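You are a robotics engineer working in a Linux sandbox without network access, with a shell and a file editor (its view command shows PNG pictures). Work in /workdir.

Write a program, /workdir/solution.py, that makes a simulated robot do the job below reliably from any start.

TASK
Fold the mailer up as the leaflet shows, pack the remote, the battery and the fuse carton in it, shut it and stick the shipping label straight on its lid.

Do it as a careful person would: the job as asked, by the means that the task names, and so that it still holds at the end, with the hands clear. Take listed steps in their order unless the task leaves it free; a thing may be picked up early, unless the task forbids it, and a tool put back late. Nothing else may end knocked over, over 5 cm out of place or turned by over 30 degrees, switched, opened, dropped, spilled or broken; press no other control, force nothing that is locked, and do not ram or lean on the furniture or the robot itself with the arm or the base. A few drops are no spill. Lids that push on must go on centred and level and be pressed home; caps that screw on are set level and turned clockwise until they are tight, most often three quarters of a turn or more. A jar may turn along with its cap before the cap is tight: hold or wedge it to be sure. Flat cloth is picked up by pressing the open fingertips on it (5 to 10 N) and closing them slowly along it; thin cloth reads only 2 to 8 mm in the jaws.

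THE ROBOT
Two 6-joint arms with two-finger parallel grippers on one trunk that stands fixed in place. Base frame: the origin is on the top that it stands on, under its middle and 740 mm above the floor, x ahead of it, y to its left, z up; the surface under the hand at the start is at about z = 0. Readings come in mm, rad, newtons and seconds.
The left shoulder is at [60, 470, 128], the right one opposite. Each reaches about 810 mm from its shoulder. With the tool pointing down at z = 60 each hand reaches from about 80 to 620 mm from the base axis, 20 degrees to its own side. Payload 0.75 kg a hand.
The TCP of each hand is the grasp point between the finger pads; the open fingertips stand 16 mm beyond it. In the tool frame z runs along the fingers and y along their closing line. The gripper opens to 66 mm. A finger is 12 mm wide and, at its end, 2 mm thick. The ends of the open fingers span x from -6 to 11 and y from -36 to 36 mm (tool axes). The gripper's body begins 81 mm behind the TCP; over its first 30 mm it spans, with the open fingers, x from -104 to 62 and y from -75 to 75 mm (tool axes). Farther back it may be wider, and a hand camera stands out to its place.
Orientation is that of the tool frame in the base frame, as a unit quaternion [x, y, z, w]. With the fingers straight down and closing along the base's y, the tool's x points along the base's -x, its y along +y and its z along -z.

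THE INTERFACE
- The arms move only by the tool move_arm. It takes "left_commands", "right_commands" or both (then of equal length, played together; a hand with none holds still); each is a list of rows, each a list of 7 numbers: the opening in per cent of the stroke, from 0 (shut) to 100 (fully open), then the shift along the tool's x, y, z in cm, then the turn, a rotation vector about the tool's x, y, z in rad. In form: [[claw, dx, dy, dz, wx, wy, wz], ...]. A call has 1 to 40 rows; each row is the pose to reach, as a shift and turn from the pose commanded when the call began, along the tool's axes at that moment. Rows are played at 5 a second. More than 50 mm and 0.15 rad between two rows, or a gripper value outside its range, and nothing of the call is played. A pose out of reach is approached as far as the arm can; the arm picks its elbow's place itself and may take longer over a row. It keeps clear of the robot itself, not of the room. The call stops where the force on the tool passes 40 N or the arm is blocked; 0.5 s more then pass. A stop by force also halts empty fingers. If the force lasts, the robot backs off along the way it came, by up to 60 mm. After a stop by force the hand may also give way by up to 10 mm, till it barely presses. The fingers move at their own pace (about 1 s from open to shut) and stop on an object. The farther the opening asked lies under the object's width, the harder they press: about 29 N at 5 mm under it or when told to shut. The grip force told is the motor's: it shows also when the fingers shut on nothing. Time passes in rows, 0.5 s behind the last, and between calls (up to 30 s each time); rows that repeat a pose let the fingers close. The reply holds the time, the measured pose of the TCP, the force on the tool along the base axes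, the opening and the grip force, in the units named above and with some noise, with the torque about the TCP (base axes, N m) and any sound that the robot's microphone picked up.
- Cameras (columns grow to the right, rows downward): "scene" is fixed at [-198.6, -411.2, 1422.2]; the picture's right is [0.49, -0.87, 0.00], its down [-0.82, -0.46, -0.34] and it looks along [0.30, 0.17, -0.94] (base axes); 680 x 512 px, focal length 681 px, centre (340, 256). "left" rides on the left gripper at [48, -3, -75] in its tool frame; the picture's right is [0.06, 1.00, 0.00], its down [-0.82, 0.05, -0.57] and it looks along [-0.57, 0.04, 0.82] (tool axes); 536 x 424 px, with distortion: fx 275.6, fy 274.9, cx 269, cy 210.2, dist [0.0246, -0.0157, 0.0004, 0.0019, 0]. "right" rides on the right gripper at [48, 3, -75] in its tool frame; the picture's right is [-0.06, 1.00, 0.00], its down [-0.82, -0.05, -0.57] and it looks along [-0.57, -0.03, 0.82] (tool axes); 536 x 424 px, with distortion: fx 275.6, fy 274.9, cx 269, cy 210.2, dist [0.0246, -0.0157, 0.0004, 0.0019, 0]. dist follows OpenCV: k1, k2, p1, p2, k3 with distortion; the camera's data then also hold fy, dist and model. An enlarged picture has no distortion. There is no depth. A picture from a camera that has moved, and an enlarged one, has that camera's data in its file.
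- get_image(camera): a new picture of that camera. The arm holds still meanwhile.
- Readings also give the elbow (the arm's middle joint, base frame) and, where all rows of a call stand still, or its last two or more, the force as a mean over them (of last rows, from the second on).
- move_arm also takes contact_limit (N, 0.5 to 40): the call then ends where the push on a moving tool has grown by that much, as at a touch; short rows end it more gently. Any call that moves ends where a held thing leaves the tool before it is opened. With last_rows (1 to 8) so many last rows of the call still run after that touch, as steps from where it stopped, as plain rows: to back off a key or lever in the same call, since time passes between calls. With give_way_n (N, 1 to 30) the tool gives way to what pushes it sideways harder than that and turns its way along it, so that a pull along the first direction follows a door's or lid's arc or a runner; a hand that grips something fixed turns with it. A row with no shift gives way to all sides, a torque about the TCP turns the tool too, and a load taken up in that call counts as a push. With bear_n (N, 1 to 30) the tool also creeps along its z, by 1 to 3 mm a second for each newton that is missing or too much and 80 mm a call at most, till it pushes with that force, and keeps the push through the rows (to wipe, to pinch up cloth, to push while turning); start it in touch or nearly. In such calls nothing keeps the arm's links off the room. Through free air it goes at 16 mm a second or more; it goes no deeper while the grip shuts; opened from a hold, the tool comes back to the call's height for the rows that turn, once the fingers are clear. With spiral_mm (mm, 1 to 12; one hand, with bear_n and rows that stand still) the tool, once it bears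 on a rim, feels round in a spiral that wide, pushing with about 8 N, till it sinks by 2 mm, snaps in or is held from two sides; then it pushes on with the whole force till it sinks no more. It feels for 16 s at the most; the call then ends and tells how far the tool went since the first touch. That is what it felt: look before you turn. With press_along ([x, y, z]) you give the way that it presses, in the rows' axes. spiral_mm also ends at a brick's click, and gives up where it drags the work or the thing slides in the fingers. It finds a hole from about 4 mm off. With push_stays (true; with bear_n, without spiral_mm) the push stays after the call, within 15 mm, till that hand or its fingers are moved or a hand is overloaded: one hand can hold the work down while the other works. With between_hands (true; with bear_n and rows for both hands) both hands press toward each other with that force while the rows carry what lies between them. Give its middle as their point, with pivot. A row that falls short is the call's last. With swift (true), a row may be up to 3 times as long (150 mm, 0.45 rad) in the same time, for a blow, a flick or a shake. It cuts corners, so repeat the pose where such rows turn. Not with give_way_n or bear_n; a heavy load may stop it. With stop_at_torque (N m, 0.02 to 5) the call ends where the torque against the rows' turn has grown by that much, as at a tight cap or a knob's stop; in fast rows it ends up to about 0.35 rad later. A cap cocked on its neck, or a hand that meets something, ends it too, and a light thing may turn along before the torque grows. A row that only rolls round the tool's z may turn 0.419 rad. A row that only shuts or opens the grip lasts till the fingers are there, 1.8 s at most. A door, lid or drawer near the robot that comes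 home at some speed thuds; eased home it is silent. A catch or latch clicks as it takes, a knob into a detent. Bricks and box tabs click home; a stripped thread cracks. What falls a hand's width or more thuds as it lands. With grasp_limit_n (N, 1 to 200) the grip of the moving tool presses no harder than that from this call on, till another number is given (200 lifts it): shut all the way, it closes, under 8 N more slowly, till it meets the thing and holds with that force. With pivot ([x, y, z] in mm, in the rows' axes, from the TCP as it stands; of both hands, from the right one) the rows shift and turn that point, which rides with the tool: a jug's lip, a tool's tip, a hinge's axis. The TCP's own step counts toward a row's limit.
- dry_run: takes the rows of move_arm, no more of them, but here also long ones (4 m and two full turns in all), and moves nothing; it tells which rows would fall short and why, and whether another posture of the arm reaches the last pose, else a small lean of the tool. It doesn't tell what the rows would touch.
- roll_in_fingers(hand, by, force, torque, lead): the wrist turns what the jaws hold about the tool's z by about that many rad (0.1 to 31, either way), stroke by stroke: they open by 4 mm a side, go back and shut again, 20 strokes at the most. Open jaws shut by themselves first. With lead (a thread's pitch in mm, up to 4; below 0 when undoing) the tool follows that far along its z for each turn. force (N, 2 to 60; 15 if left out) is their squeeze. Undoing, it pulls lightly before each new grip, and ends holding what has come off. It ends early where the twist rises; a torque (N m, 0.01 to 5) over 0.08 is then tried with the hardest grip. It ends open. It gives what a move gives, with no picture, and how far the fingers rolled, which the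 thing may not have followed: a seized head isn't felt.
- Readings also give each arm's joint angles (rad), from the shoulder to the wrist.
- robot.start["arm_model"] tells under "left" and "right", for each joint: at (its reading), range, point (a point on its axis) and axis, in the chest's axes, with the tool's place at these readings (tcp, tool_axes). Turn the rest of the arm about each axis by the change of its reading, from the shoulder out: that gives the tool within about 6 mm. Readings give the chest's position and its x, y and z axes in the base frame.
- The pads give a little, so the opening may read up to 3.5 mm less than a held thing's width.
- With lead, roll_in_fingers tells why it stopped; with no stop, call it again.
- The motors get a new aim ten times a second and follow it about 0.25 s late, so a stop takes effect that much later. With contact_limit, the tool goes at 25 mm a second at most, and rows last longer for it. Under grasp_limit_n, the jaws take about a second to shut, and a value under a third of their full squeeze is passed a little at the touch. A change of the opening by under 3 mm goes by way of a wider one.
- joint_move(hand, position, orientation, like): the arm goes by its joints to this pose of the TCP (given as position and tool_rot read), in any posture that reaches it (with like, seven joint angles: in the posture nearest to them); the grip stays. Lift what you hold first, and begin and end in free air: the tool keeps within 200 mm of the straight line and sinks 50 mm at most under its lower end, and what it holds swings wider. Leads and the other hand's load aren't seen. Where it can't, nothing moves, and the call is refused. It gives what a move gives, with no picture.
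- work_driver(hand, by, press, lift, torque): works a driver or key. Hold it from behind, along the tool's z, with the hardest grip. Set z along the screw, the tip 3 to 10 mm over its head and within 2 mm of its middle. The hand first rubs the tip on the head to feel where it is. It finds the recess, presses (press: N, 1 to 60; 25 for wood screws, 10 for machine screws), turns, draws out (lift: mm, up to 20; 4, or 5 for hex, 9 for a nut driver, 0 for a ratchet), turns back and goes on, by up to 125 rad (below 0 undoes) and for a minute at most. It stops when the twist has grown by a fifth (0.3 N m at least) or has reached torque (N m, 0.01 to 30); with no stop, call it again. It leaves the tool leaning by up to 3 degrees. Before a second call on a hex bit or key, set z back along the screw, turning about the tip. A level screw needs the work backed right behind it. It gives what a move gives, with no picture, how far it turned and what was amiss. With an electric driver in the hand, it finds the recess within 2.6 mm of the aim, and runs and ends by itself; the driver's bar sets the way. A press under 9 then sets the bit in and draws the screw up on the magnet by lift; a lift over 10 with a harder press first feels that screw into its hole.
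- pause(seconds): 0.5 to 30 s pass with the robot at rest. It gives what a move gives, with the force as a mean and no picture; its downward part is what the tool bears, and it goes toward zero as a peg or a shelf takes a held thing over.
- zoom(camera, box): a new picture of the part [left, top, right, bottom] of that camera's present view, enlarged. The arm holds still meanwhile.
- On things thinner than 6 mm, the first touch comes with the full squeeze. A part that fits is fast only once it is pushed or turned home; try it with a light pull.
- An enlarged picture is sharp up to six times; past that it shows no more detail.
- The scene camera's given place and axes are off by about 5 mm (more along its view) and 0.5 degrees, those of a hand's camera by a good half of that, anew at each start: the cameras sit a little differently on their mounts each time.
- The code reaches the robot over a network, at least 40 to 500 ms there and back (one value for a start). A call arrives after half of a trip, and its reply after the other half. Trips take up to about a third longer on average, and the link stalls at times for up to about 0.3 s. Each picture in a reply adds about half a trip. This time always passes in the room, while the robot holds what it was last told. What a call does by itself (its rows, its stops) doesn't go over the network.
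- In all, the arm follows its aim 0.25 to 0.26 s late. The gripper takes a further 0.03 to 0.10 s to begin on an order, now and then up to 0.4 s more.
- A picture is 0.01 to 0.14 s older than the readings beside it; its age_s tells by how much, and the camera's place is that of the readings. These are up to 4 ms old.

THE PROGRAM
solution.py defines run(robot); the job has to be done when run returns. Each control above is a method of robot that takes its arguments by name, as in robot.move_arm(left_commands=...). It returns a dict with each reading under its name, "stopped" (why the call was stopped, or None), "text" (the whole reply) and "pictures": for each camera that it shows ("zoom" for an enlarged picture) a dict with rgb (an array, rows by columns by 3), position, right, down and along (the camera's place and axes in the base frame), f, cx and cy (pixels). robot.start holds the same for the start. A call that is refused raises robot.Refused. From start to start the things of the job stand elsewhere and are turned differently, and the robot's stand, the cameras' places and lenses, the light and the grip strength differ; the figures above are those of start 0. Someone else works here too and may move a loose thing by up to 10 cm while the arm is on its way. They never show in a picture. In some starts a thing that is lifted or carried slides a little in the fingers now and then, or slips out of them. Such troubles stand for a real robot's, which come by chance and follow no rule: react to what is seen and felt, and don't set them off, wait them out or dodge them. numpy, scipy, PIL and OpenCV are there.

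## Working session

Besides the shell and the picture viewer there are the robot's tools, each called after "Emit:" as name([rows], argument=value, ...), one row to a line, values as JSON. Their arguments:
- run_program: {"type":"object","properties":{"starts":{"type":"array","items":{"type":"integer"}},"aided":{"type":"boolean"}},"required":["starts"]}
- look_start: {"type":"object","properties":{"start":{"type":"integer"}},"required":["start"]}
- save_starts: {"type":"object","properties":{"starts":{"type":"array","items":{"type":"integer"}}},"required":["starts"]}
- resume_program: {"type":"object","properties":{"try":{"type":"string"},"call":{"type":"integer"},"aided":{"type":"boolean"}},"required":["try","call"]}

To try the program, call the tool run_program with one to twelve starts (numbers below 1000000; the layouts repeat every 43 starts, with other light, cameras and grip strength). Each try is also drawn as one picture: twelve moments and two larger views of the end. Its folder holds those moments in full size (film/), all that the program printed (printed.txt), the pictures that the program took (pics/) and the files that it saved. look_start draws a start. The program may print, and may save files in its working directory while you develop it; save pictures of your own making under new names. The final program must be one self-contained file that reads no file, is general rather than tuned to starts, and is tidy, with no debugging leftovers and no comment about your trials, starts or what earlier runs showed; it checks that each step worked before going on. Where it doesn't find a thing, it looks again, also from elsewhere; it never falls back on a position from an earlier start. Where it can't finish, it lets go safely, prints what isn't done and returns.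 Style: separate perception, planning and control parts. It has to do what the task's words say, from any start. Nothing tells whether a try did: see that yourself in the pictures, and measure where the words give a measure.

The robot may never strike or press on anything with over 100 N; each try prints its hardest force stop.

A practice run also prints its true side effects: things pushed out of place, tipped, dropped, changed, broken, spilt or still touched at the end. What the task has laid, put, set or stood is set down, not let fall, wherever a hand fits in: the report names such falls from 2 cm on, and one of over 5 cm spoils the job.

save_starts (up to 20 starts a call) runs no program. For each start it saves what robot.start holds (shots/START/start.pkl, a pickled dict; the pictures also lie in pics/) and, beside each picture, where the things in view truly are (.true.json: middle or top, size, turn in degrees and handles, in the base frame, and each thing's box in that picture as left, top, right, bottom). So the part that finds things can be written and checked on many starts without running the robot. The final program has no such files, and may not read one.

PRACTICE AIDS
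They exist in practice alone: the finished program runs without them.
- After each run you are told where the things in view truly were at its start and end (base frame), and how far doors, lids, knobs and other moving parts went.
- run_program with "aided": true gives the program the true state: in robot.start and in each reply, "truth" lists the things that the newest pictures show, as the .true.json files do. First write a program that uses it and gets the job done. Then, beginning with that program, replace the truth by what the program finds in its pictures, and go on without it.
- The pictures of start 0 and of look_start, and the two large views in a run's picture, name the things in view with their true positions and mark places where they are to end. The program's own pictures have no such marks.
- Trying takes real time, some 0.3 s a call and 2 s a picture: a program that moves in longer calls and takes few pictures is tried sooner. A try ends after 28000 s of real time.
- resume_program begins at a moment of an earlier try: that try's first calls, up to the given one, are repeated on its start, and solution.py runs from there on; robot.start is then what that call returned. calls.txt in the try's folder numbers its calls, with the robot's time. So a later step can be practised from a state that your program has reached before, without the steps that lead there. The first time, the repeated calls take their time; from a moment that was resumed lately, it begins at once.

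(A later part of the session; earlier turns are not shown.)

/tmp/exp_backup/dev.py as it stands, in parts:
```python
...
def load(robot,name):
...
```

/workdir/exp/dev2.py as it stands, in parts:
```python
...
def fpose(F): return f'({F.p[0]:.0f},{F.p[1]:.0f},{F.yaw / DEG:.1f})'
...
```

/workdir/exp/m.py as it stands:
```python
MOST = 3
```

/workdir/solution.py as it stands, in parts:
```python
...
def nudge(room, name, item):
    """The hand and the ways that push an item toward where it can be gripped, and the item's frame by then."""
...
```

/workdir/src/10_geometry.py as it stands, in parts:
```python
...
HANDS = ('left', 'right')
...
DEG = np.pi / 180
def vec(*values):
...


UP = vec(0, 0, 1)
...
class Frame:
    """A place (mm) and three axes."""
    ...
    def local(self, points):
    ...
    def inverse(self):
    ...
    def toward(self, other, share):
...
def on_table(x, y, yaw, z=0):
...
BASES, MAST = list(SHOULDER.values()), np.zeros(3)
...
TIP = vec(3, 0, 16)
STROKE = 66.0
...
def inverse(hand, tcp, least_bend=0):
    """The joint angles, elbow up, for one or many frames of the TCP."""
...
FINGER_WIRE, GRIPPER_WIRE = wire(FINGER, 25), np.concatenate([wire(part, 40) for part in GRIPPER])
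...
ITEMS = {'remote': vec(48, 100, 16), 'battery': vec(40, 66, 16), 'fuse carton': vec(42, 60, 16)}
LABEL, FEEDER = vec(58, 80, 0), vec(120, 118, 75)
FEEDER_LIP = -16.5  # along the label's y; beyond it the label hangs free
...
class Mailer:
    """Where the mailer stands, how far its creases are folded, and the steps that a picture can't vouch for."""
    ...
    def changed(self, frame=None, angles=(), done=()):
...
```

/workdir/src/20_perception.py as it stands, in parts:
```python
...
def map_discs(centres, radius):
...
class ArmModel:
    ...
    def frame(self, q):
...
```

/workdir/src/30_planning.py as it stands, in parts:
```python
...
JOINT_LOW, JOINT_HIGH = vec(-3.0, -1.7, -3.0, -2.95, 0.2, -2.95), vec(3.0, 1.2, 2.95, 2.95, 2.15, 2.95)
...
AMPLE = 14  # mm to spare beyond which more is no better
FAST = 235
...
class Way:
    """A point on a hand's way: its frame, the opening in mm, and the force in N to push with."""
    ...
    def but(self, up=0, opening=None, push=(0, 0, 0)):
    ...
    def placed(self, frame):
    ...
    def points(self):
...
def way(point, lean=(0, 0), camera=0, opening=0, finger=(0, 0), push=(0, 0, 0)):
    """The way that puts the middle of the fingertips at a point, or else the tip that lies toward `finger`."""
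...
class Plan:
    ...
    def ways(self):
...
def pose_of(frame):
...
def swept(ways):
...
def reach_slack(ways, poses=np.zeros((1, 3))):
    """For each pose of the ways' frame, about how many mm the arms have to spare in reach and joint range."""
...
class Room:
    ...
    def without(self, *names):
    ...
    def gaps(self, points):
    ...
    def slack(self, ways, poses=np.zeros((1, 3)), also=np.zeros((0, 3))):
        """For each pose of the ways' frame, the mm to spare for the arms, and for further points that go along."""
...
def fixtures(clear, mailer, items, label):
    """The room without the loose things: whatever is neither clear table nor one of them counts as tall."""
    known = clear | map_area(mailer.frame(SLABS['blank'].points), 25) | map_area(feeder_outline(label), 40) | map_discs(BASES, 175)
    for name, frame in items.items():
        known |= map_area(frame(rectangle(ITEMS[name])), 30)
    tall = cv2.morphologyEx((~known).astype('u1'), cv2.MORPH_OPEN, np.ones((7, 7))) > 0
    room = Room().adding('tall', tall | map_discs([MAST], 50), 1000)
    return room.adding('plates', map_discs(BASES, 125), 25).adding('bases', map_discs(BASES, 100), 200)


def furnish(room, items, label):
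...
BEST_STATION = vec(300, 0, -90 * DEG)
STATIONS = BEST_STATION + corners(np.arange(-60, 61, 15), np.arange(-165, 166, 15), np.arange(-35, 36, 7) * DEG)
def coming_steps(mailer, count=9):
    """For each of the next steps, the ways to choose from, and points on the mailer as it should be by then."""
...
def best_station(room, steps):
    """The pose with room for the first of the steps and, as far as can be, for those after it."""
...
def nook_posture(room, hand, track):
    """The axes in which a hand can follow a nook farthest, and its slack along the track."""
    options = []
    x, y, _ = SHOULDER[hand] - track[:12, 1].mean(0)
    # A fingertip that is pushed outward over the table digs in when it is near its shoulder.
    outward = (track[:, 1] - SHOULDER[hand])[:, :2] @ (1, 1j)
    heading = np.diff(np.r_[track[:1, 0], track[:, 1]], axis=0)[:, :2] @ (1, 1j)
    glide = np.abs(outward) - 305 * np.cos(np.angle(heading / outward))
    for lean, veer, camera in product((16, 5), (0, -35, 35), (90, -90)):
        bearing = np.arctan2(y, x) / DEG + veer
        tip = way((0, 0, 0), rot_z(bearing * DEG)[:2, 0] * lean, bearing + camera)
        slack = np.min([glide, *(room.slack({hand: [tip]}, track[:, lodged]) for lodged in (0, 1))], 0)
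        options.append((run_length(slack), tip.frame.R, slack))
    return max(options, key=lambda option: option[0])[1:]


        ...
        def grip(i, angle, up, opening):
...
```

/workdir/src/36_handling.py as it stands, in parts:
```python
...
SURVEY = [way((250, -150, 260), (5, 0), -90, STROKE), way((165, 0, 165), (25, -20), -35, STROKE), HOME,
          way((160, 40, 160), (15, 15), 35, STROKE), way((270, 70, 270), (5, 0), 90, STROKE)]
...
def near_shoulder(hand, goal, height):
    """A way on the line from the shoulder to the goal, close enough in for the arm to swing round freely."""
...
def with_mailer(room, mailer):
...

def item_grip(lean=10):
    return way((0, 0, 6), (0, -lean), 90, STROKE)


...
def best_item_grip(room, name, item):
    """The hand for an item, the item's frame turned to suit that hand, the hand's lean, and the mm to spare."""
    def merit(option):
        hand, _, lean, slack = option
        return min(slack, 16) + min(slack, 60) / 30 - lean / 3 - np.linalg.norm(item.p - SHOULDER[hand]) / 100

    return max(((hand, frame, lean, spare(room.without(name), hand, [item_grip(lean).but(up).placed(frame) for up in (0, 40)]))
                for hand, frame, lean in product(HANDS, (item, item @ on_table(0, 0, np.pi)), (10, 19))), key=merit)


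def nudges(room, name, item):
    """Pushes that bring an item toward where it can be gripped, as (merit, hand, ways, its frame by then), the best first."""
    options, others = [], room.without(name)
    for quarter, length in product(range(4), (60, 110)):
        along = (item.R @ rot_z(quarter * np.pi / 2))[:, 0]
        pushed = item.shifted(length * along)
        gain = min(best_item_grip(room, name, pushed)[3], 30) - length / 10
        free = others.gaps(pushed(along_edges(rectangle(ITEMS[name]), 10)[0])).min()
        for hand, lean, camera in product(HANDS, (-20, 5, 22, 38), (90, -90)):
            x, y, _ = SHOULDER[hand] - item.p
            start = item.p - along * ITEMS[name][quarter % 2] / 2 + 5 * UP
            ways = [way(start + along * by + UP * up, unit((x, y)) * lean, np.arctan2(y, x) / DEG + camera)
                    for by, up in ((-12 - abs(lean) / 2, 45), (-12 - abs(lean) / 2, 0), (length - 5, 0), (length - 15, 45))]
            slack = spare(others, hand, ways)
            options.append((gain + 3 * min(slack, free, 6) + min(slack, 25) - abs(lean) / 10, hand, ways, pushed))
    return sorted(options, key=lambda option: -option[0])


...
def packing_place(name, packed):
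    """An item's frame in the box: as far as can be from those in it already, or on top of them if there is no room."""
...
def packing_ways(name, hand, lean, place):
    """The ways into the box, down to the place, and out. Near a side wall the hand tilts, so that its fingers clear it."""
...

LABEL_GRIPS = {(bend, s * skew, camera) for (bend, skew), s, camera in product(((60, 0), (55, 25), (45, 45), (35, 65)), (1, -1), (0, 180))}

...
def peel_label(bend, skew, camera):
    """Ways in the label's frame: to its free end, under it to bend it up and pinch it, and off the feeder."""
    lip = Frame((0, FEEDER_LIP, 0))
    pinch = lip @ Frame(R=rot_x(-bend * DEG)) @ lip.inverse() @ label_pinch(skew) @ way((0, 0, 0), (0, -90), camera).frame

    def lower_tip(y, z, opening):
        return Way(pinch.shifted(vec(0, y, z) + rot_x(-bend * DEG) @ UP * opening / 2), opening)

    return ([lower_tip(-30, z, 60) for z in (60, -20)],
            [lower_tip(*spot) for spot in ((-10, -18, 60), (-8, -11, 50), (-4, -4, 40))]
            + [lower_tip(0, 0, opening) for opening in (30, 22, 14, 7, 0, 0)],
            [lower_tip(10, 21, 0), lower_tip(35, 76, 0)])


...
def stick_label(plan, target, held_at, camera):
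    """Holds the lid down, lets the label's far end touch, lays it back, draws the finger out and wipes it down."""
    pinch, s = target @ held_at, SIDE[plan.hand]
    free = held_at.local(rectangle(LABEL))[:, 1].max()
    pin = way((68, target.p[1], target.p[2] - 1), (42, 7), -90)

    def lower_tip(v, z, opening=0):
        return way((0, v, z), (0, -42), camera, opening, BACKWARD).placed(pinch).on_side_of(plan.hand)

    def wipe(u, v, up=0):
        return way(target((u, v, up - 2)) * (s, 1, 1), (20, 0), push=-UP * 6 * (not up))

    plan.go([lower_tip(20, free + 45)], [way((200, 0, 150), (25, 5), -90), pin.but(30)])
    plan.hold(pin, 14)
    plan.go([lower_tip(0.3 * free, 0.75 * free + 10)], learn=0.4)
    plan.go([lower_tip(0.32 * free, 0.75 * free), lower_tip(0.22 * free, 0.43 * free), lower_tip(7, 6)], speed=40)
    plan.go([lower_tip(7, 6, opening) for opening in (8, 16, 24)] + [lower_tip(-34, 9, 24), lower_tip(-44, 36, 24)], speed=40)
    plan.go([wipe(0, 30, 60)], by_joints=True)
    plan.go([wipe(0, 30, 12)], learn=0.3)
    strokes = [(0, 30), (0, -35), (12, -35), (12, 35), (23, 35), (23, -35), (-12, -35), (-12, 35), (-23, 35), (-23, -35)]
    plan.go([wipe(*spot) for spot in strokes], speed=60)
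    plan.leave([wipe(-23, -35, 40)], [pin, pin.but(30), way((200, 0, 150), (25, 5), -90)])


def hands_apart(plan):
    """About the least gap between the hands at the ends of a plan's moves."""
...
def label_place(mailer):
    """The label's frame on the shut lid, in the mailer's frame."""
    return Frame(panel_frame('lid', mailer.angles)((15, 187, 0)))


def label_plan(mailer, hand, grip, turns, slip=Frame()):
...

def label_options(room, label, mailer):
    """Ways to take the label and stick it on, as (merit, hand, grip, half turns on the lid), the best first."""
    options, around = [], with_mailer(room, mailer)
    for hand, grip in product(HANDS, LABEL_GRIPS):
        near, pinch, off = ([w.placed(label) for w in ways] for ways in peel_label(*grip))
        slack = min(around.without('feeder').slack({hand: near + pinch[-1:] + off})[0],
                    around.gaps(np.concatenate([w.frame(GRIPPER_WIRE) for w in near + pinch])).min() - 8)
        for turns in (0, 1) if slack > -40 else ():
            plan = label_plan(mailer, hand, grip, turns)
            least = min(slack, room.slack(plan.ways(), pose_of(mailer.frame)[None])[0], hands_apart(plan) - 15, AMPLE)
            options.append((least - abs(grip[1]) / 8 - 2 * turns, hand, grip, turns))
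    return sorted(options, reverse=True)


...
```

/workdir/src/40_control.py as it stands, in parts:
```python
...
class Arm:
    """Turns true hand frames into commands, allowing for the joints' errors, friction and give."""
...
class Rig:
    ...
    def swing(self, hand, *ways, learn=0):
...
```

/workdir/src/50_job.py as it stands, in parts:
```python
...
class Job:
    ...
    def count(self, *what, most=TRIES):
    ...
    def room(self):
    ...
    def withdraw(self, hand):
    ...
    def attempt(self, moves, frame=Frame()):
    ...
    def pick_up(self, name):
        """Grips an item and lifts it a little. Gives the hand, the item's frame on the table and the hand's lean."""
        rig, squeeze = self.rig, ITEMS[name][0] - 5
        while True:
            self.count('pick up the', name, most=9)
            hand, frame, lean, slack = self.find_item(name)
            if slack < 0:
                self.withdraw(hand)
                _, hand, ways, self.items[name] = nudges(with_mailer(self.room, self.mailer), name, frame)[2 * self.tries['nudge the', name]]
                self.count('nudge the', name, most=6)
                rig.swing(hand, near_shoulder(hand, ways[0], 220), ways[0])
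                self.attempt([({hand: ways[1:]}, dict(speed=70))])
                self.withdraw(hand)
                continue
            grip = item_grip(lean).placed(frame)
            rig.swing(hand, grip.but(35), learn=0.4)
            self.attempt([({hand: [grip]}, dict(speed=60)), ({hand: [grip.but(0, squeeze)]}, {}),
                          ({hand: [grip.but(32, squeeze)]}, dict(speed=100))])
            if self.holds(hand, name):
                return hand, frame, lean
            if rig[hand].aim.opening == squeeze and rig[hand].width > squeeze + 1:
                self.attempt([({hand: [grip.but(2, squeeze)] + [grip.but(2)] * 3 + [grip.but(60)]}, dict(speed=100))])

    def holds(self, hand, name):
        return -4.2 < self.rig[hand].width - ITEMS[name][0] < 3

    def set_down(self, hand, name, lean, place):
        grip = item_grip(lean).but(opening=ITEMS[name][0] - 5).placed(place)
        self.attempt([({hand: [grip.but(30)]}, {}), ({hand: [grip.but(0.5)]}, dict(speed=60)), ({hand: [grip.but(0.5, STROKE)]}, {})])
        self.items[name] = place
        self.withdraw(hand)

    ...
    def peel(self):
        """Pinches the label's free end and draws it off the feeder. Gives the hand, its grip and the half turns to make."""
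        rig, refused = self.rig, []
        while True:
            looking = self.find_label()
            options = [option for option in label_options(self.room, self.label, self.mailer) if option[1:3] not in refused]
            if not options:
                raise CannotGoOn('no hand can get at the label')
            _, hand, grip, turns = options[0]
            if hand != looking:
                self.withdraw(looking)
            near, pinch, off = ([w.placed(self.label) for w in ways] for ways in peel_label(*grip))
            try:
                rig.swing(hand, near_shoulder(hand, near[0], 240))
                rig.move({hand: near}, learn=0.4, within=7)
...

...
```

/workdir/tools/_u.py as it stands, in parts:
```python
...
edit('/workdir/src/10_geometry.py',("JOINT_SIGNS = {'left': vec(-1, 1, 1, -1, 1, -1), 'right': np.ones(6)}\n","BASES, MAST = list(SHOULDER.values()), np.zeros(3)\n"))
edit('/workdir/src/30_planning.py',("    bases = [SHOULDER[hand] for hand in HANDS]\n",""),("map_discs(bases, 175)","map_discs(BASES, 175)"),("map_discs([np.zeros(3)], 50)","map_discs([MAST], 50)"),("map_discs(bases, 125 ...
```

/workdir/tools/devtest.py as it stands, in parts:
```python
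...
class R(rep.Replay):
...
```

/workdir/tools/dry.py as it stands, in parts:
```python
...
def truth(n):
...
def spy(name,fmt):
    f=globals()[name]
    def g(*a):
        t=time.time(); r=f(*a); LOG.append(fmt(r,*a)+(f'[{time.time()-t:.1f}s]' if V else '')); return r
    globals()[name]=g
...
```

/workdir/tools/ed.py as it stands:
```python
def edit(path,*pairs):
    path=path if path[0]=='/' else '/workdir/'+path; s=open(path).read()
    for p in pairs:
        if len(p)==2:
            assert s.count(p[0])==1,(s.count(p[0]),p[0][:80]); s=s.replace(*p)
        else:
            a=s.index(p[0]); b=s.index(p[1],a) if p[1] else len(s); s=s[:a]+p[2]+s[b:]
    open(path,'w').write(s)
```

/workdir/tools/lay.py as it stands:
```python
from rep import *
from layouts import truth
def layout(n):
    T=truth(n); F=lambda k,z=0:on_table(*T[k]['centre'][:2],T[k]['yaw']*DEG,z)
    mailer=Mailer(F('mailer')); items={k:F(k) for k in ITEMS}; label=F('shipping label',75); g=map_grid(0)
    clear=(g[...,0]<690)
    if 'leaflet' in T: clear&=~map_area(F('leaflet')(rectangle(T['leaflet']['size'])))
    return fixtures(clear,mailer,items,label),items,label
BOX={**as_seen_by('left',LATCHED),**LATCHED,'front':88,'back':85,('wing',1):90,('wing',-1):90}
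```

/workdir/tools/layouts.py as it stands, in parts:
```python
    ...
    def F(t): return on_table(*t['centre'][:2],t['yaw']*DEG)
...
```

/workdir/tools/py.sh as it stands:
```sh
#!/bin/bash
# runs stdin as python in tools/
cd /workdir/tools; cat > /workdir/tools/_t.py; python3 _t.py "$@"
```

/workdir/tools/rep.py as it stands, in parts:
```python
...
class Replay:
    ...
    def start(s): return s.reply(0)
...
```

```bash
cd /workdir && tools/py.sh <<'E'
from ed import edit
edit('src/30_planning.py',("map_discs(BASES, 125)","map_discs(BASES, 116)"))
edit('src/36_handling.py',
("product(((60, 0), (55, 25), (45, 45), (35, 65)), (1, -1), (0, 180))}","\n               product(((75, 0), (70, 25), (60, 0), (55, 25), (45, 45), (35, 65)), (1, -1), (0, 180))}"),
("for spot in ((-10, -18, 60), (-8, -11, 50), (-4, -4, 40))]","for spot in ((touching, -18, 60), (0.8 * touching, -11, 50), (0.45 * touching, -4, 40))]"),
("""    def lower_tip(y, z, opening):
        return Way(pinch""","""    touching = 18 / np.tan((bend - 6.5) * DEG) - LABEL[1] / 2 - FEEDER_LIP

    def lower_tip(y, z, opening):
        return Way(pinch"""),("camera).frame\n\n    touching","camera).frame\n    touching"),
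("least - abs(grip[1]) / 8 - 2 * turns","least - abs(grip[1]) / 8 - max(grip[0] - 60, 0) / 3 - 2 * turns"),
("(42, 7), -90)","(40, 16), -90)"),
("""        for hand, lean, camera in product(HANDS, (-20, 5, 22, 38), (90, -90)):""","""        for hand, lean, camera, aside in product(HANDS, (-20, 5, 22, 38), (90, -90), (0, -12, 12)):"""),
("[quarter % 2] / 2 + 5 * UP","[quarter % 2] / 2 + 5 * UP + aside * np.cross(along, UP)"),("- abs(lean) / 10, hand","- abs(lean) / 10 - abs(aside), hand"))
E
sed -i 's/camera in $/camera in/' src/36_handling.py
tools/py.sh <<'E'
from lay import *
for k in (13,16,26):
  fixed,items,label=layout(k); room=furnish(fixed,items,label)
  for n in items:
    if (s:=best_item_grip(room,n,items[n])[3])<8:
        t=time.time()
        for m,h,ws,p in nudges(room,n,items[n])[:1]: print(k,n,round(s),round(m),h,ws[1].frame.p,ws[1].frame.R[:,2],p.p,room.without(n).gaps(swept({h:ws})).min().round(),reach_slack({h:ws}),time.time()-t)
for k in range(43):
    fixed,items,label=layout(k); room=furnish(fixed,items,label)
    o=label_options(room.without(*ITEMS),label,Mailer(on_table(*BEST_STATION),{**BOX,'lid':95,'tuck':85}))
    if o[0][2]!=(60,0,0) or o[0][0]<8 or k==1: print(k,round(o[0][0]),o[0][1][0],*o[0][2:],end=' | ')
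E
```

```text
13 battery -6 -82 left [168.5 412.1   5. ] [-0.3  0.1 -0.9] [245.1 480.4   0. ] -19.0 [48.4] 1.1347825527191162
16 fuse carton 5 -25 left [174.1 392.1   5. ] [-0.3  0.1 -0.9] [273.8 508.8   0. ] -5.0 [55.8] 0.5385534763336182
26 remote -18 27 left [200.2 357.8   5. ] [-0.2  0.3 -0.9] [ 25.3 307.7   0. ] 11.0 [60.5] 0.675929069519043
0 -7 r (35, -65, 180) 1 | 1 14 r (60, 0, 0) 0 | 2 8 r (45, 45, 180) 0 | 3 6 r (45, -45, 180) 1 | 5 -3 l (35, -65, 0) 0 | 8 6 r (75, 0, 0) 0 | 11 -7 r (55, -25, 0) 0 | 12 6 r (45, -45, 180) 1 | 15 -5 r (35, -65, 180) 1 | 16 -11 r (70, -25, 0) 0 | 17 2 r (45, 45, 180) 0 | 19 9 r (75, 0, 0) 0 | 22 6 r (75, 0, 0) 0 | 23 6 r (45, -45, 180) 1 | 24 6 r (45, -45, 180) 1 | 26 6 r (45, -45, 180) 1 | 27 4 r (35, -65, 180) 1 | 32 9 r (75, 0, 0) 0 | 33 -34 r (35, 65, 180) 0 | 37 4 l (75, 0, 180) 0 | 39 -2 r (60, 0, 0) 0 | 41 6 r (45, -45, 180) 1 | 42 4 r (35, -65, 180) 1 | 
```

```bash
cd /workdir && tools/py.sh <<'E'
from lay import *
m=Mailer(on_table(*BEST_STATION),{**BOX,'lid':95,'tuck':85})
fixed,items,label=layout(1)
for g in sorted(LABEL_GRIPS):
    if g[0]<70: print(g,[(round(fixed.slack((p:=label_plan(m,'right',g,t)).ways(),pose_of(m.frame)[None])[0]),round(hands_apart(p))) for t in(0,1)],end=' ')
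for k in (33,16,0,11,15):
    fixed,items,label=layout(k); room=furnish(fixed,items,label); print('\n',k); o=[]
    for g in sorted(LABEL_GRIPS|{(b,s*a,c) for b,a in((25,78),(60,45),(50,65),(83,0)) for s in(1,-1) for c in(0,180)}):
        near,pinch,off=([w.placed(label) for w in ws] for ws in peel_label(*g)); W={'right':near+pinch[-1:]+off}
        Q=np.array([inverse('right',w.frame@Frame(-TIP)) for w in W['right']]); j=np.minimum(Q-JOINT_LOW,JOINT_HIGH-Q).min(0).argmin()
        r=(reach_slack(W)[0],fixed.gaps(swept(W)).min()-12,room.gaps(np.concatenate([w.frame(GRIPPER_WIRE) for w in near+pinch])).min()-8)
        o.append((round(min(r)),g,int(j),*map(round,r)))
    print(*sorted(o)[::-1][:6])
E
```

```text
(35, -65, 0) [(-64, 4), (-26, 50)] (35, -65, 180) [(-61, 4), (83, 50)] (35, 65, 0) [(4, 37), (-136, 2)] (35, 65, 180) [(4, 37), (-135, 2)] (45, -45, 0) [(-19, 4), (-28, 50)] (45, -45, 180) [(-14, 21), (41, 50)] (45, 45, 0) [(32, 37), (-129, 4)] (45, 45, 180) [(30, 37), (-130, 4)] (55, -25, 0) [(27, 11), (-10, 50)] (55, -25, 180) [(-8, 37), (1, 50)] (55, 25, 0) [(39, 37), (-105, 6)] (55, 25, 180) [(-23, 37), (-108, 3)] (60, 0, 0) [(14, 37), (-55, 27)] (60, 0, 180) [(-22, 37), (-59, 17)] 
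 33
(9, (25, -78, 0), 4, 23, 9, 13) (7, (25, -78, 180), 4, 22, 7, 11) (4, (50, -65, 0), 4, 43, 4, 11) (-7, (50, 65, 180), 4, 47, -7, -3) (-7, (35, -65, 0), 4, 38, -7, -3) (-8, (25, 78, 180), 4, 28, -8, -4)

 16
(22, (60, -45, 0), 4, 43, 22, 31) (21, (45, -45, 0), 4, 36, 21, 29) (15, (50, -65, 0), 4, 15, 22, 28) (13, (50, -65, 180), 4, 13, 22, 26) (11, (45, -45, 180), 5, 23, 11, 15) (10, (35, -65, 0), 4, 10, 20, 26)

 0
(11, (50, -65, 0), 4, 29, 11, 24) (9, (25, -78, 0), 4, 10, 9, 23) (8, (25, -78, 180), 4, 8, 9, 28) (7, (35, -65, 0), 4, 24, 7, 17) (4, (35, -65, 180), 4, 22, 4, 18) (2, (50, -65, 180), 5, 2, 7, 21)

 11
(37, (60, -45, 0), 4, 57, 38, 37) (29, (45, -45, 0), 4, 51, 29, 33) (26, (70, -25, 0), 2, 71, 26, 30) (25, (50, -65, 0), 4, 25, 38, 28) (21, (35, -65, 0), 4, 21, 37, 26) (19, (35, -65, 180), 4, 19, 35, 26)

 15
(29, (50, -65, 0), 4, 43, 32, 29) (24, (35, -65, 0), 4, 39, 24, 28) (21, (60, -45, 0), 2, 66, 21, 25) (21, (25, -78, 0), 4, 21, 28, 25) (19, (25, -78, 180), 4, 19, 24, 29) (5, (70, -25, 0), 2, 56, 5, 9)
```

```bash
cd /workdir && tools/py.sh <<'E'
from ed import edit
edit('src/36_handling.py',
("((75, 0), (70, 25), (60, 0), (55, 25), (45, 45), (35, 65))","((75, 0), (70, 25), (60, 0), (55, 25), (52, 45), (50, 65), (35, 65))"),
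("touching = 18 / np.tan((bend - 6.5) * DEG) - LABEL[1] / 2 - FEEDER_LIP","touching = min(18 / np.tan((bend - 6.5) * DEG) - LABEL[1] / 2 - FEEDER_LIP, -10)"),
("    pin = way((68, target.p[1], target.p[2] - 1), (40, 16), -90)\n","""    crossing = pinch.R[0, 1] * s > 0.2  # the worker comes from the helper's side
    pin = way(target(np.sign(target.R[0, 0]) * vec(-75 * s - 15, 30 * crossing, -1)) * (-s, 1, 1), (28, 36) if crossing else (42, 9), -90)
"""),("-75 * s - 15","-68 * s - LABEL_SPOT[0]"),
("(15, 187, 0)))","LABEL_SPOT))"),("LABEL_GRIPS = ","LABEL_SPOT = 15, 187, 0\nLABEL_GRIPS = "),
("def label_options(",None,'''def label_options(room, label, mailer, movable=False):
    """Ways to take the label and stick it on, as (merit, hand, grip, half turns on the lid), the best first."""
    options, around = [], with_mailer(room, mailer)
    for hand, grip in product(HANDS, LABEL_GRIPS):
        near, pinch, off = ([w.placed(label) for w in ways] for ways in peel_label(*grip))
        slack = min(around.without('feeder').slack({hand: near + pinch[-1:] + off})[0],
                    around.gaps(np.concatenate([w.frame(GRIPPER_WIRE) for w in near + pinch])).min() - 8)
        for turns in (0, 1) if slack > -30 else ():
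            plan = label_plan(mailer, hand, grip, turns)
            laying = room.slack(plan.ways(), STATIONS[::37] if movable else pose_of(mailer.frame)[None]).max()
            least = min(slack, laying, hands_apart(plan) - 15, AMPLE)
            options.append((least - abs(grip[1]) / 8 - max(grip[0] - 60, 0) / 3 - 2 * turns, hand, grip, turns))
    return sorted(options, reverse=True)


def last_steps(room, mailer, items, label):
    """As coming_steps, for all that follows the folding: shutting, labelling and packing."""
    shut = mailer.changed(on_table(*BEST_STATION), {'back': 90, 'lid': 90, 'tuck': 90})
    options = label_options(room, label, shut, movable=True)
    choices = [[label_plan(shut, *option[1:]).ways() for option in options if option[0] > options[0][0] - 6]]
    for name, item in items.items():
        hand, _, lean, _ = best_item_grip(room, name, item)
        choices.append([{hand: packing_ways(name, hand, lean, packing_place(name, {}))[0]}])
    steps = list(coming_steps(mailer.changed(done=['packed'])))
    return steps[:1] + [(some, mailer.points()) for some in choices if some] + steps[1:]


'''),
("""def item_grip(lean=10):
    return way((0, 0, 6), (0, -lean), 90, STROKE)""","""def item_grip(name, lean):
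    return way((0, 0, 6), (0, -lean), 90, ITEMS[name][0] + 16)"""))
E
sed -i 's/item_grip(lean)/item_grip(name, lean)/g; s/grip.but(0.5, STROKE)/grip.but(0.5, grip.opening + 20)/' src/36_handling.py src/50_job.py; grep -n "LABEL_SPOT" src/*
tools/py.sh <<'E'
from lay import *
m=Mailer(on_table(*BEST_STATION),{**BOX,'lid':95,'tuck':85})
fixed,items,label=layout(1)
for g in sorted(LABEL_GRIPS):
    if 40<g[0]<70: print(g,[(round(fixed.slack((p:=label_plan(m,'right',g,t)).ways(),pose_of(m.frame)[None])[0]),round(hands_apart(p))) for t in(0,1)],end=' ')
print()
for k in range(43):
    fixed,items,label=layout(k); room=furnish(fixed,items,label).without(*ITEMS); t=time.time()
    box=Mailer(m.frame,{**BOX,'lid':-15},[('latched',h) for h in HANDS])
    st=best_station(room,last_steps(room,box,items,label))
    o=label_options(room,label,m.changed(on_table(*st)))
    if o[0][2]!=(60,0,0) or o[0][0]<8 or k==1: print(k,fpose(on_table(*st)),round(o[0][0]),o[0][1][0],*o[0][2:],end=' | ')
print(time.time()-t)
E
```

```text
src/36_handling.py:112:LABEL_SPOT = 15, 187, 0
src/36_handling.py:150:    pin = way(target(np.sign(target.R[0, 0]) * vec(-68 * s - LABEL_SPOT[0], 30 * crossing, -1)) * (-s, 1, 1), (28, 36) if crossing else (42, 9), -90)
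src/36_handling.py:181:    return Frame(panel_frame('lid', mailer.angles)(LABEL_SPOT))
(50, -65, 0) [(-64, 7), (-26, 45)] (50, -65, 180) [(-61, 38), (83, 45)] (50, 65, 0) [(4, 27), (-136, 3)] (50, 65, 180) [(4, 27), (-135, 2)] (52, -45, 0) [(-19, 24), (-28, 45)] (52, -45, 180) [(-14, 53), (41, 45)] (52, 45, 0) [(32, 27), (-129, 2)] (52, 45, 180) [(30, 27), (-130, 3)] (55, -25, 0) [(27, 53), (-10, 45)] (55, -25, 180) [(-8, 53), (1, 45)] (55, 25, 0) [(39, 27), (-105, 4)] (55, 25, 180) [(-23, 27), (-108, 3)] (60, 0, 0) [(14, 27), (-55, 35)] (60, 0, 180) [(-22, 27), (-59, 25)] 
0 (285,105,-104.0) 1 r (50, -65, 0) 1 | 1 (285,0,-90.0) 11 r (55, -25, 0) 0 | 2 (285,0,-90.0) 6 r (52, 45, 180) 0 | 3 (285,0,-90.0) 3 r (50, -65, 180) 1 | 4 (285,0,-90.0) 11 r (55, -25, 0) 0 | 5 (300,0,-83.0) 1 l (50, -65, 0) 0 | 6 (285,0,-90.0) 11 r (55, -25, 0) 0 | 7 (285,0,-90.0) 11 r (55, -25, 0) 0 | 8 (285,0,-90.0) 11 r (55, -25, 0) 0 | 9 (285,0,-90.0) 11 r (55, -25, 0) 0 | 10 (285,0,-90.0) 11 r (55, -25, 0) 0 | 11 (285,0,-90.0) 8 r (70, -25, 0) 0 | 12 (285,0,-90.0) 11 r (55, -25, 0) 0 | 13 (285,0,-90.0) 11 r (55, -25, 0) 0 | 14 (285,0,-90.0) 11 r (55, -25, 0) 0 | 15 (285,-15,-83.0) 4 r (52, -45, 0) 0 | 16 (270,45,-97.0) 0 r (50, -65, 180) 1 | 17 (285,0,-90.0) 3 r (52, 45, 180) 0 | 19 (285,0,-90.0) 8 r (70, -25, 0) 0 | 20 (285,0,-90.0) 8 r (55, -25, 0) 0 | 21 (285,0,-90.0) 11 r (55, -25, 0) 0 | 22 (285,0,-90.0) 8 r (70, -25, 0) 0 | 23 (285,0,-90.0) 11 r (55, -25, 0) 0 | 24 (285,0,-90.0) 11 r (55, -25, 0) 0 | 25 (285,30,-90.0) 9 r (55, 25, 0) 0 | 26 (285,-15,-83.0) 4 r (52, -45, 0) 0 | 27 (285,0,-90.0) 4 r (35, -65, 180) 1 | 29 (285,0,-90.0) 11 r (55, -25, 0) 0 | 30 (285,0,-90.0) 11 r (55, -25, 0) 0 | 31 (285,0,-90.0) 11 r (55, -25, 0) 0 | 32 (285,0,-90.0) 11 r (55, -25, 0) 0 | 33 (285,105,-104.0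) -6 r (50, -65, 0) 1 | 34 (285,0,-90.0) 9 r (55, 25, 0) 0 | 35 (285,0,-90.0) 11 r (55, -25, 0) 0 | 36 (285,0,-90.0) 11 r (55, -25, 0) 0 | 37 (285,0,-90.0) 3 l (52, -45, 0) 0 | 38 (285,0,-90.0) 11 r (55, -25, 0) 0 | 39 (300,90,-97.0) 4 r (70, 25, 0) 0 | 40 (285,0,-90.0) 11 r (55, -25, 0) 0 | 41 (285,0,-90.0) 11 r (55, -25, 0) 0 | 42 (285,0,-90.0) 8 r (70, -25, 0) 0 | 13.543898820877075
```

```bash
cd /workdir && tools/py.sh <<'E'
from ed import edit
edit('src/36_handling.py',
("    crossing = pinch.R","\n    def lower_tip(v, z","""    crossing = pinch.R[0, 1] * s > 0.2  # the worker comes from the helper's side
    pin = way((68, target.p[1] + 28 * crossing, target.p[2] - 1), (28, 36) if crossing else (40, 16), -90)
"""),("options[0][0] - 6","options[0][0] - 2.5"))
E
cd tools; (python3 dry.py 13 39 > /tmp/d0.txt 2>&1 & python3 dry.py 8 16 > /tmp/d1.txt 2>&1; wait); cat /tmp/d0.txt /tmp/d1.txt | grep -v raise_front: | sed 's/STATION.*lean_lid/../' | cut -c1-400; cd ..; ./mk.sh exp/dev2.py exp/m.py; timeout 400 python3 tools/devtest.py | tail -3; tail -22 /tmp/t_start22/out.txt | cut -c1-150
```

```text
Traceback (most recent call last):
  File "/workdir/tools/dry.py", line 97, in <module>
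    for stage in('set_up','fold','pack','fold','stick'): getattr(job,stage)()
                                                         ~~~~~~~~~~~~~~~~~~^^
  File "solution.py", line 2050, in pack
  File "solution.py", line 1626, in last_steps
TypeError: spy.<locals>.g() got an unexpected keyword argument 'movable'
Traceback (most recent call last):
  File "/workdir/tools/dry.py", line 97, in <module>
    for stage in('set_up','fold','pack','fold','stick'): getattr(job,stage)()
                                                         ~~~~~~~~~~~~~~~~~~^^
  File "solution.py", line 2050, in pack
  File "solution.py", line 1626, in last_steps
TypeError: spy.<locals>.g() got an unexpected keyword argument 'movable'
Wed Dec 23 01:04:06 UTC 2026



calib 10 / 10 (286,44,-89.6) gauge (7,-2,-0.7)
survey rem err(-3,4,5.7) bat err(4,2,6.7) fus err(1,-2,-5.3) lab err(2,-0,1.7)
@17 set_up
  slide to [285.  75. -83.]
slide_to:2074 clear_items:2021 pick_up:1990 find_item:1968 look_closely:1932 TypeError('<lambda>() takes 2 positional arguments but 3 were given')
END 14s real 17s 
```

```bash
cd /workdir && cat tools/devtest.py; sed -i 's/def g(\*a):/def g(*a,**k):/; s/r=f(\*a);/r=f(*a,**k);/' tools/dry.py; cd tools; (python3 dry.py 13 39 > /tmp/d0.txt 2>&1 & python3 dry.py 8 16 > /tmp/d1.txt 2>&1; wait); cat /tmp/d0.txt /tmp/d1.txt | grep -v raise_front: | sed 's/STATION.*lean_lid/../' | cut -c1-400
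```

```text
"""runs the dev build against a replayed survey followed by a perfect fake robot, to catch crashes"""
import rep,sys,os,numpy as np
os.makedirs('/tmp/t_start22',exist_ok=True); os.chdir('/tmp/t_start22')
G={'__name__':'solution'}; exec(compile(open('/workdir/solution.py').read(),'/workdir/solution.py','exec'),G)
class R(rep.Replay):
    def next(s,name):
        if s.i+1<len(s.log): s.i+=1; return s.reply(s.i)
        r=dict(s.reply({'move_arm':14,'get_image':9,'zoom':4}[name])); r['pictures']={**r['pictures'],**s.reply(10)['pictures']}; J=G['JOB']
        for h in('left','right'):
            a=J.rig[h]; F=G['forward'](h,a.wanted); r[h+'_position']=F.p; r[h+'_tool_rot']=G['Rotation'].from_matrix(F.R).as_quat(); r[h+'_width']=a.aim.opening+2
        return r
G['_real_fit']=lambda v,e,b:(e,0)
G['search_thing_']=G['search_thing']
G['find_thing']=lambda v,n:G['JOB'].label if n=='label' else G['JOB'].items[n]
G['run'](R('032_start22'))
   ! swing: self.move({hand: ways}, FAST, 0.73, learn, by ->  l:bases -19
   ! slide ->  l:bases -19
   ! swing: self.move({hand: ways}, FAST, 0.73, learn, by ->  l:tall -18 l:bases -5
13 ..(l33) LABEL 14('right', (60, 0, 0), 0) STATION[315   0 -83] path56 slide slide slide slide slide crease_li(l20) tuck_in(l37) press_lid(r71) LABEL 14('right', (60, 0, 0), 0) stick_lab(r25) t=803 calls=298
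   ! go_home: self.rig.move({hand: [HOME.on_side_of(hand).p ->  r:tall -79
   ! slide ->  r:tall -11
   ! slide ->  r:tall 3
39 ..(r25) LABEL 8('right', (55, -25, 0), 0) STATION[300  60 -97] path60 slide slide slide slide crease_li(l12) tuck_in(r32) press_lid(r32) LABEL 14('right', (60, 0, 0), 0) stick_lab(r16) t=894 calls=328
8 ..(l9) LABEL 11('right', (55, -25, 0), 0) STATION[285   0 -90] path152 slide slide slide slide crease_li(l16) tuck_in(l29) press_lid(r84) LABEL 11('right', (55, -25, 0), 0) stick_lab(r20) t=782 calls=282
   ! go_home: self.rig.move({hand: [HOME.on_side_of(hand).p ->  r:tall -38
   ! fold_ears: plan.go([behind(start + 50, 80, 88), behind(start, ->  r:tall 2
   ! hold_box: plan.go(worker, near, speed=FAST) ->  r:tall -9
   ! lean_lid: plan.leave([on_flap(86, u=150).but(25)], way_back) ->  r:tall -9
   ! swing: self.move({hand: ways}, FAST, 0.73, learn, by ->  l:bases -14
   ! swing: self.move({hand: ways}, FAST, 0.73, learn, by ->  rq4 1.62..2.30 rq5 -3.14..-0.23
   ! peel: rig.move({hand: near}, learn=0.4, within=7) ->  rq4 1.81..2.25 rq5 -3.05..-2.63
16 ..(l15) LABEL 5('right', (50, -65, 180), 0) STATION[270  45 -97] path88 slide slide slide slide crease_li(l17) tuck_in(l24) press_lid(r55) LABEL 1('right', (50, -65, 180), 1) stick_lab(r11) t=852 calls=308
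```

```bash
cd /workdir && tools/py.sh <<'E'
from ed import edit
edit('src/50_job.py',
("rig.swing(hand, near_shoulder(hand, near[0], 240))","rig.swing(hand, near[0].but(20))"),
("""            if slack < 0:
                self.withdraw(hand)
                _, hand, ways, self.items[name] = nudges(with_mailer(self.room, self.mailer), name, frame)[2 * self.tries['nudge the', name]]
                self.count('nudge the', name, most=6)
                rig.swing(hand, near_shoulder(hand, ways[0], 220), ways[0])
                self.attempt([({hand: ways[1:]}, dict(speed=70))])
                self.withdraw(hand)
                continue
""","""            failed = self.tries['pick up the', name] - self.tries['nudge the', name] - self.tries['picked up', name] - 1
            if slack < 4 * failed and self.nudge(hand, name, slack - 12 * failed):
                continue
"""),
("""            if self.holds(hand, name):
                return hand, frame, lean""","""            if self.holds(hand, name):
                self.tries['picked up', name] += 1
                return hand, frame, lean"""),
("    def holds(self","""    def nudge(self, looking, name, slack):
        \"\"\"Pushes an item out of a tight spot, unless that is tighter still than gripping it there.\"\"\"
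        merit, hand, ways, pushed = nudges(with_mailer(self.room, self.mailer), name, self.items[name])[3 * self.tries['nudge the', name]]
        if merit < 4 * slack:
            return False
        self.count('nudge the', name, most=6)
        self.withdraw(looking)
        self.attempt([({hand: [near_shoulder(hand, ways[0], 220), ways[0]]}, dict(speed=FAST, by_joints=True)), ({hand: ways[1:]}, dict(speed=70))])
        self.withdraw(hand)
        self.items[name] = pushed
        return True

    def holds(self"""))
edit('src/50_job.py',
("""            failed = self.tries['pick up the', name] - self.tries['nudge the', name] - self.tries['picked up', name] - 1
""",""),("                self.tries['picked up', name] += 1\n",""),
("rig, squeeze = self.rig, ITEMS[name][0] - 5\n","rig, squeeze, failed = self.rig, ITEMS[name][0] - 5, 0\n"),
("            if rig[hand].aim.opening == squeeze and","            failed += 1\n            if rig[hand].aim.opening == squeeze and"))
edit('tools/devtest.py',("lambda v,n:","lambda v,n,near:"))
from lay import *
for k in range(43):
    T=truth(k)
    if 'leaflet' not in T: continue
    st=pickle.load(open(f'/workdir/shots/{k}/start.pkl','rb')); L=T['leaflet']; F=on_table(*L['centre'][:2],L['yaw']*DEG,L['centre'][2])
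    a=Way(Arm('right',st).frame,66); b=SURVEY[0].placed(on_table(*BEST_STATION))
    g=[(np.abs(F.local(Way(a.frame.toward(b.frame,s),66).points()))-np.array(L['size'])/2).max(1).min() for s in np.linspace(0,1,20)]
    if min(g)<25: print(k,a.frame.p,L['centre'],L['size'],round(g[0]),round(min(g)))
E
./mk.sh exp/dev2.py exp/m.py; timeout 500 python3 tools/devtest.py | grep . | tail -3; tail -22 /tmp/t_start22/out.txt | cut -c1-150
```

```text
39 [ 392.6 -469.7  188.7] [539.0, -398.0, 133.0] [420.0, 193.0, 265.0] 18 18
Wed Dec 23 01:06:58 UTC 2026
Stopped: the label is not seen to lie straight on the lid. Not done: sticking the label on.
  in box remote None
  #331 14s (285,0,-97.0) d(0,0,-0.0)  ERR(45,-2,-7.6) F86 B86 L-16 oR90 rR87 iR93 beR90 oL90 rL87 iL93 beL90 feL90 wL91
  in box battery None
  #350 14s (285,0,-97.0) d(0,0,-0.0)  ERR(45,-2,-7.6) F86 B86 L-16 oR90 rR87 iR93 beR90 oL90 rL87 iL93 beL90 feL90 wL91
  in box fuse carton None
   rem[-221  251    8] 164 t0 bat[-345   31    8] -37 t0 fus[-231 -124    8] 40 t0 shi[410 -20  75] 18 t0
@350 crease_lid
  by right slack 9
  #364 14s (285,0,-97.0) d(0,0,-0.0) L45 T61 ERR(45,-2,-7.6) F86 B86 L45 oR90 rR87 iR93 beR90 oL90 rL87 iL93 beL90 feL90 wL91
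@364 tuck_in
  by left slack 29
  #372 14s (285,0,-97.0) d(0,0,-0.0) L80 T95 ERR(45,-2,-7.6) F86 B86 L80 oR90 rR87 iR93 beR90 oL90 rL87 iL93 beL90 feL90 wL91
@372 press_lid
  by right slack 84
  #381 14s (285,0,-97.0) d(0,0,-0.0) L95 T84 ERR(45,-2,-7.6) F86 B86 L95 oR90 rR87 iR93 beR90 oL90 rL87 iL93 beL90 feL90 wL91
@381 stick
  label (6, ('right', (70, -25, 0), 0))
  label fit None
  #406 14s (285,0,-97.0) d(0,0,-0.0)  ERR(45,-2,-7.6) F86 B86 L95 oR90 rR87 iR93 beR90 oL90 rL87 iL93 beL90 feL90 wL91
  label fit None
  label fit None
END 14s real 74s 
```

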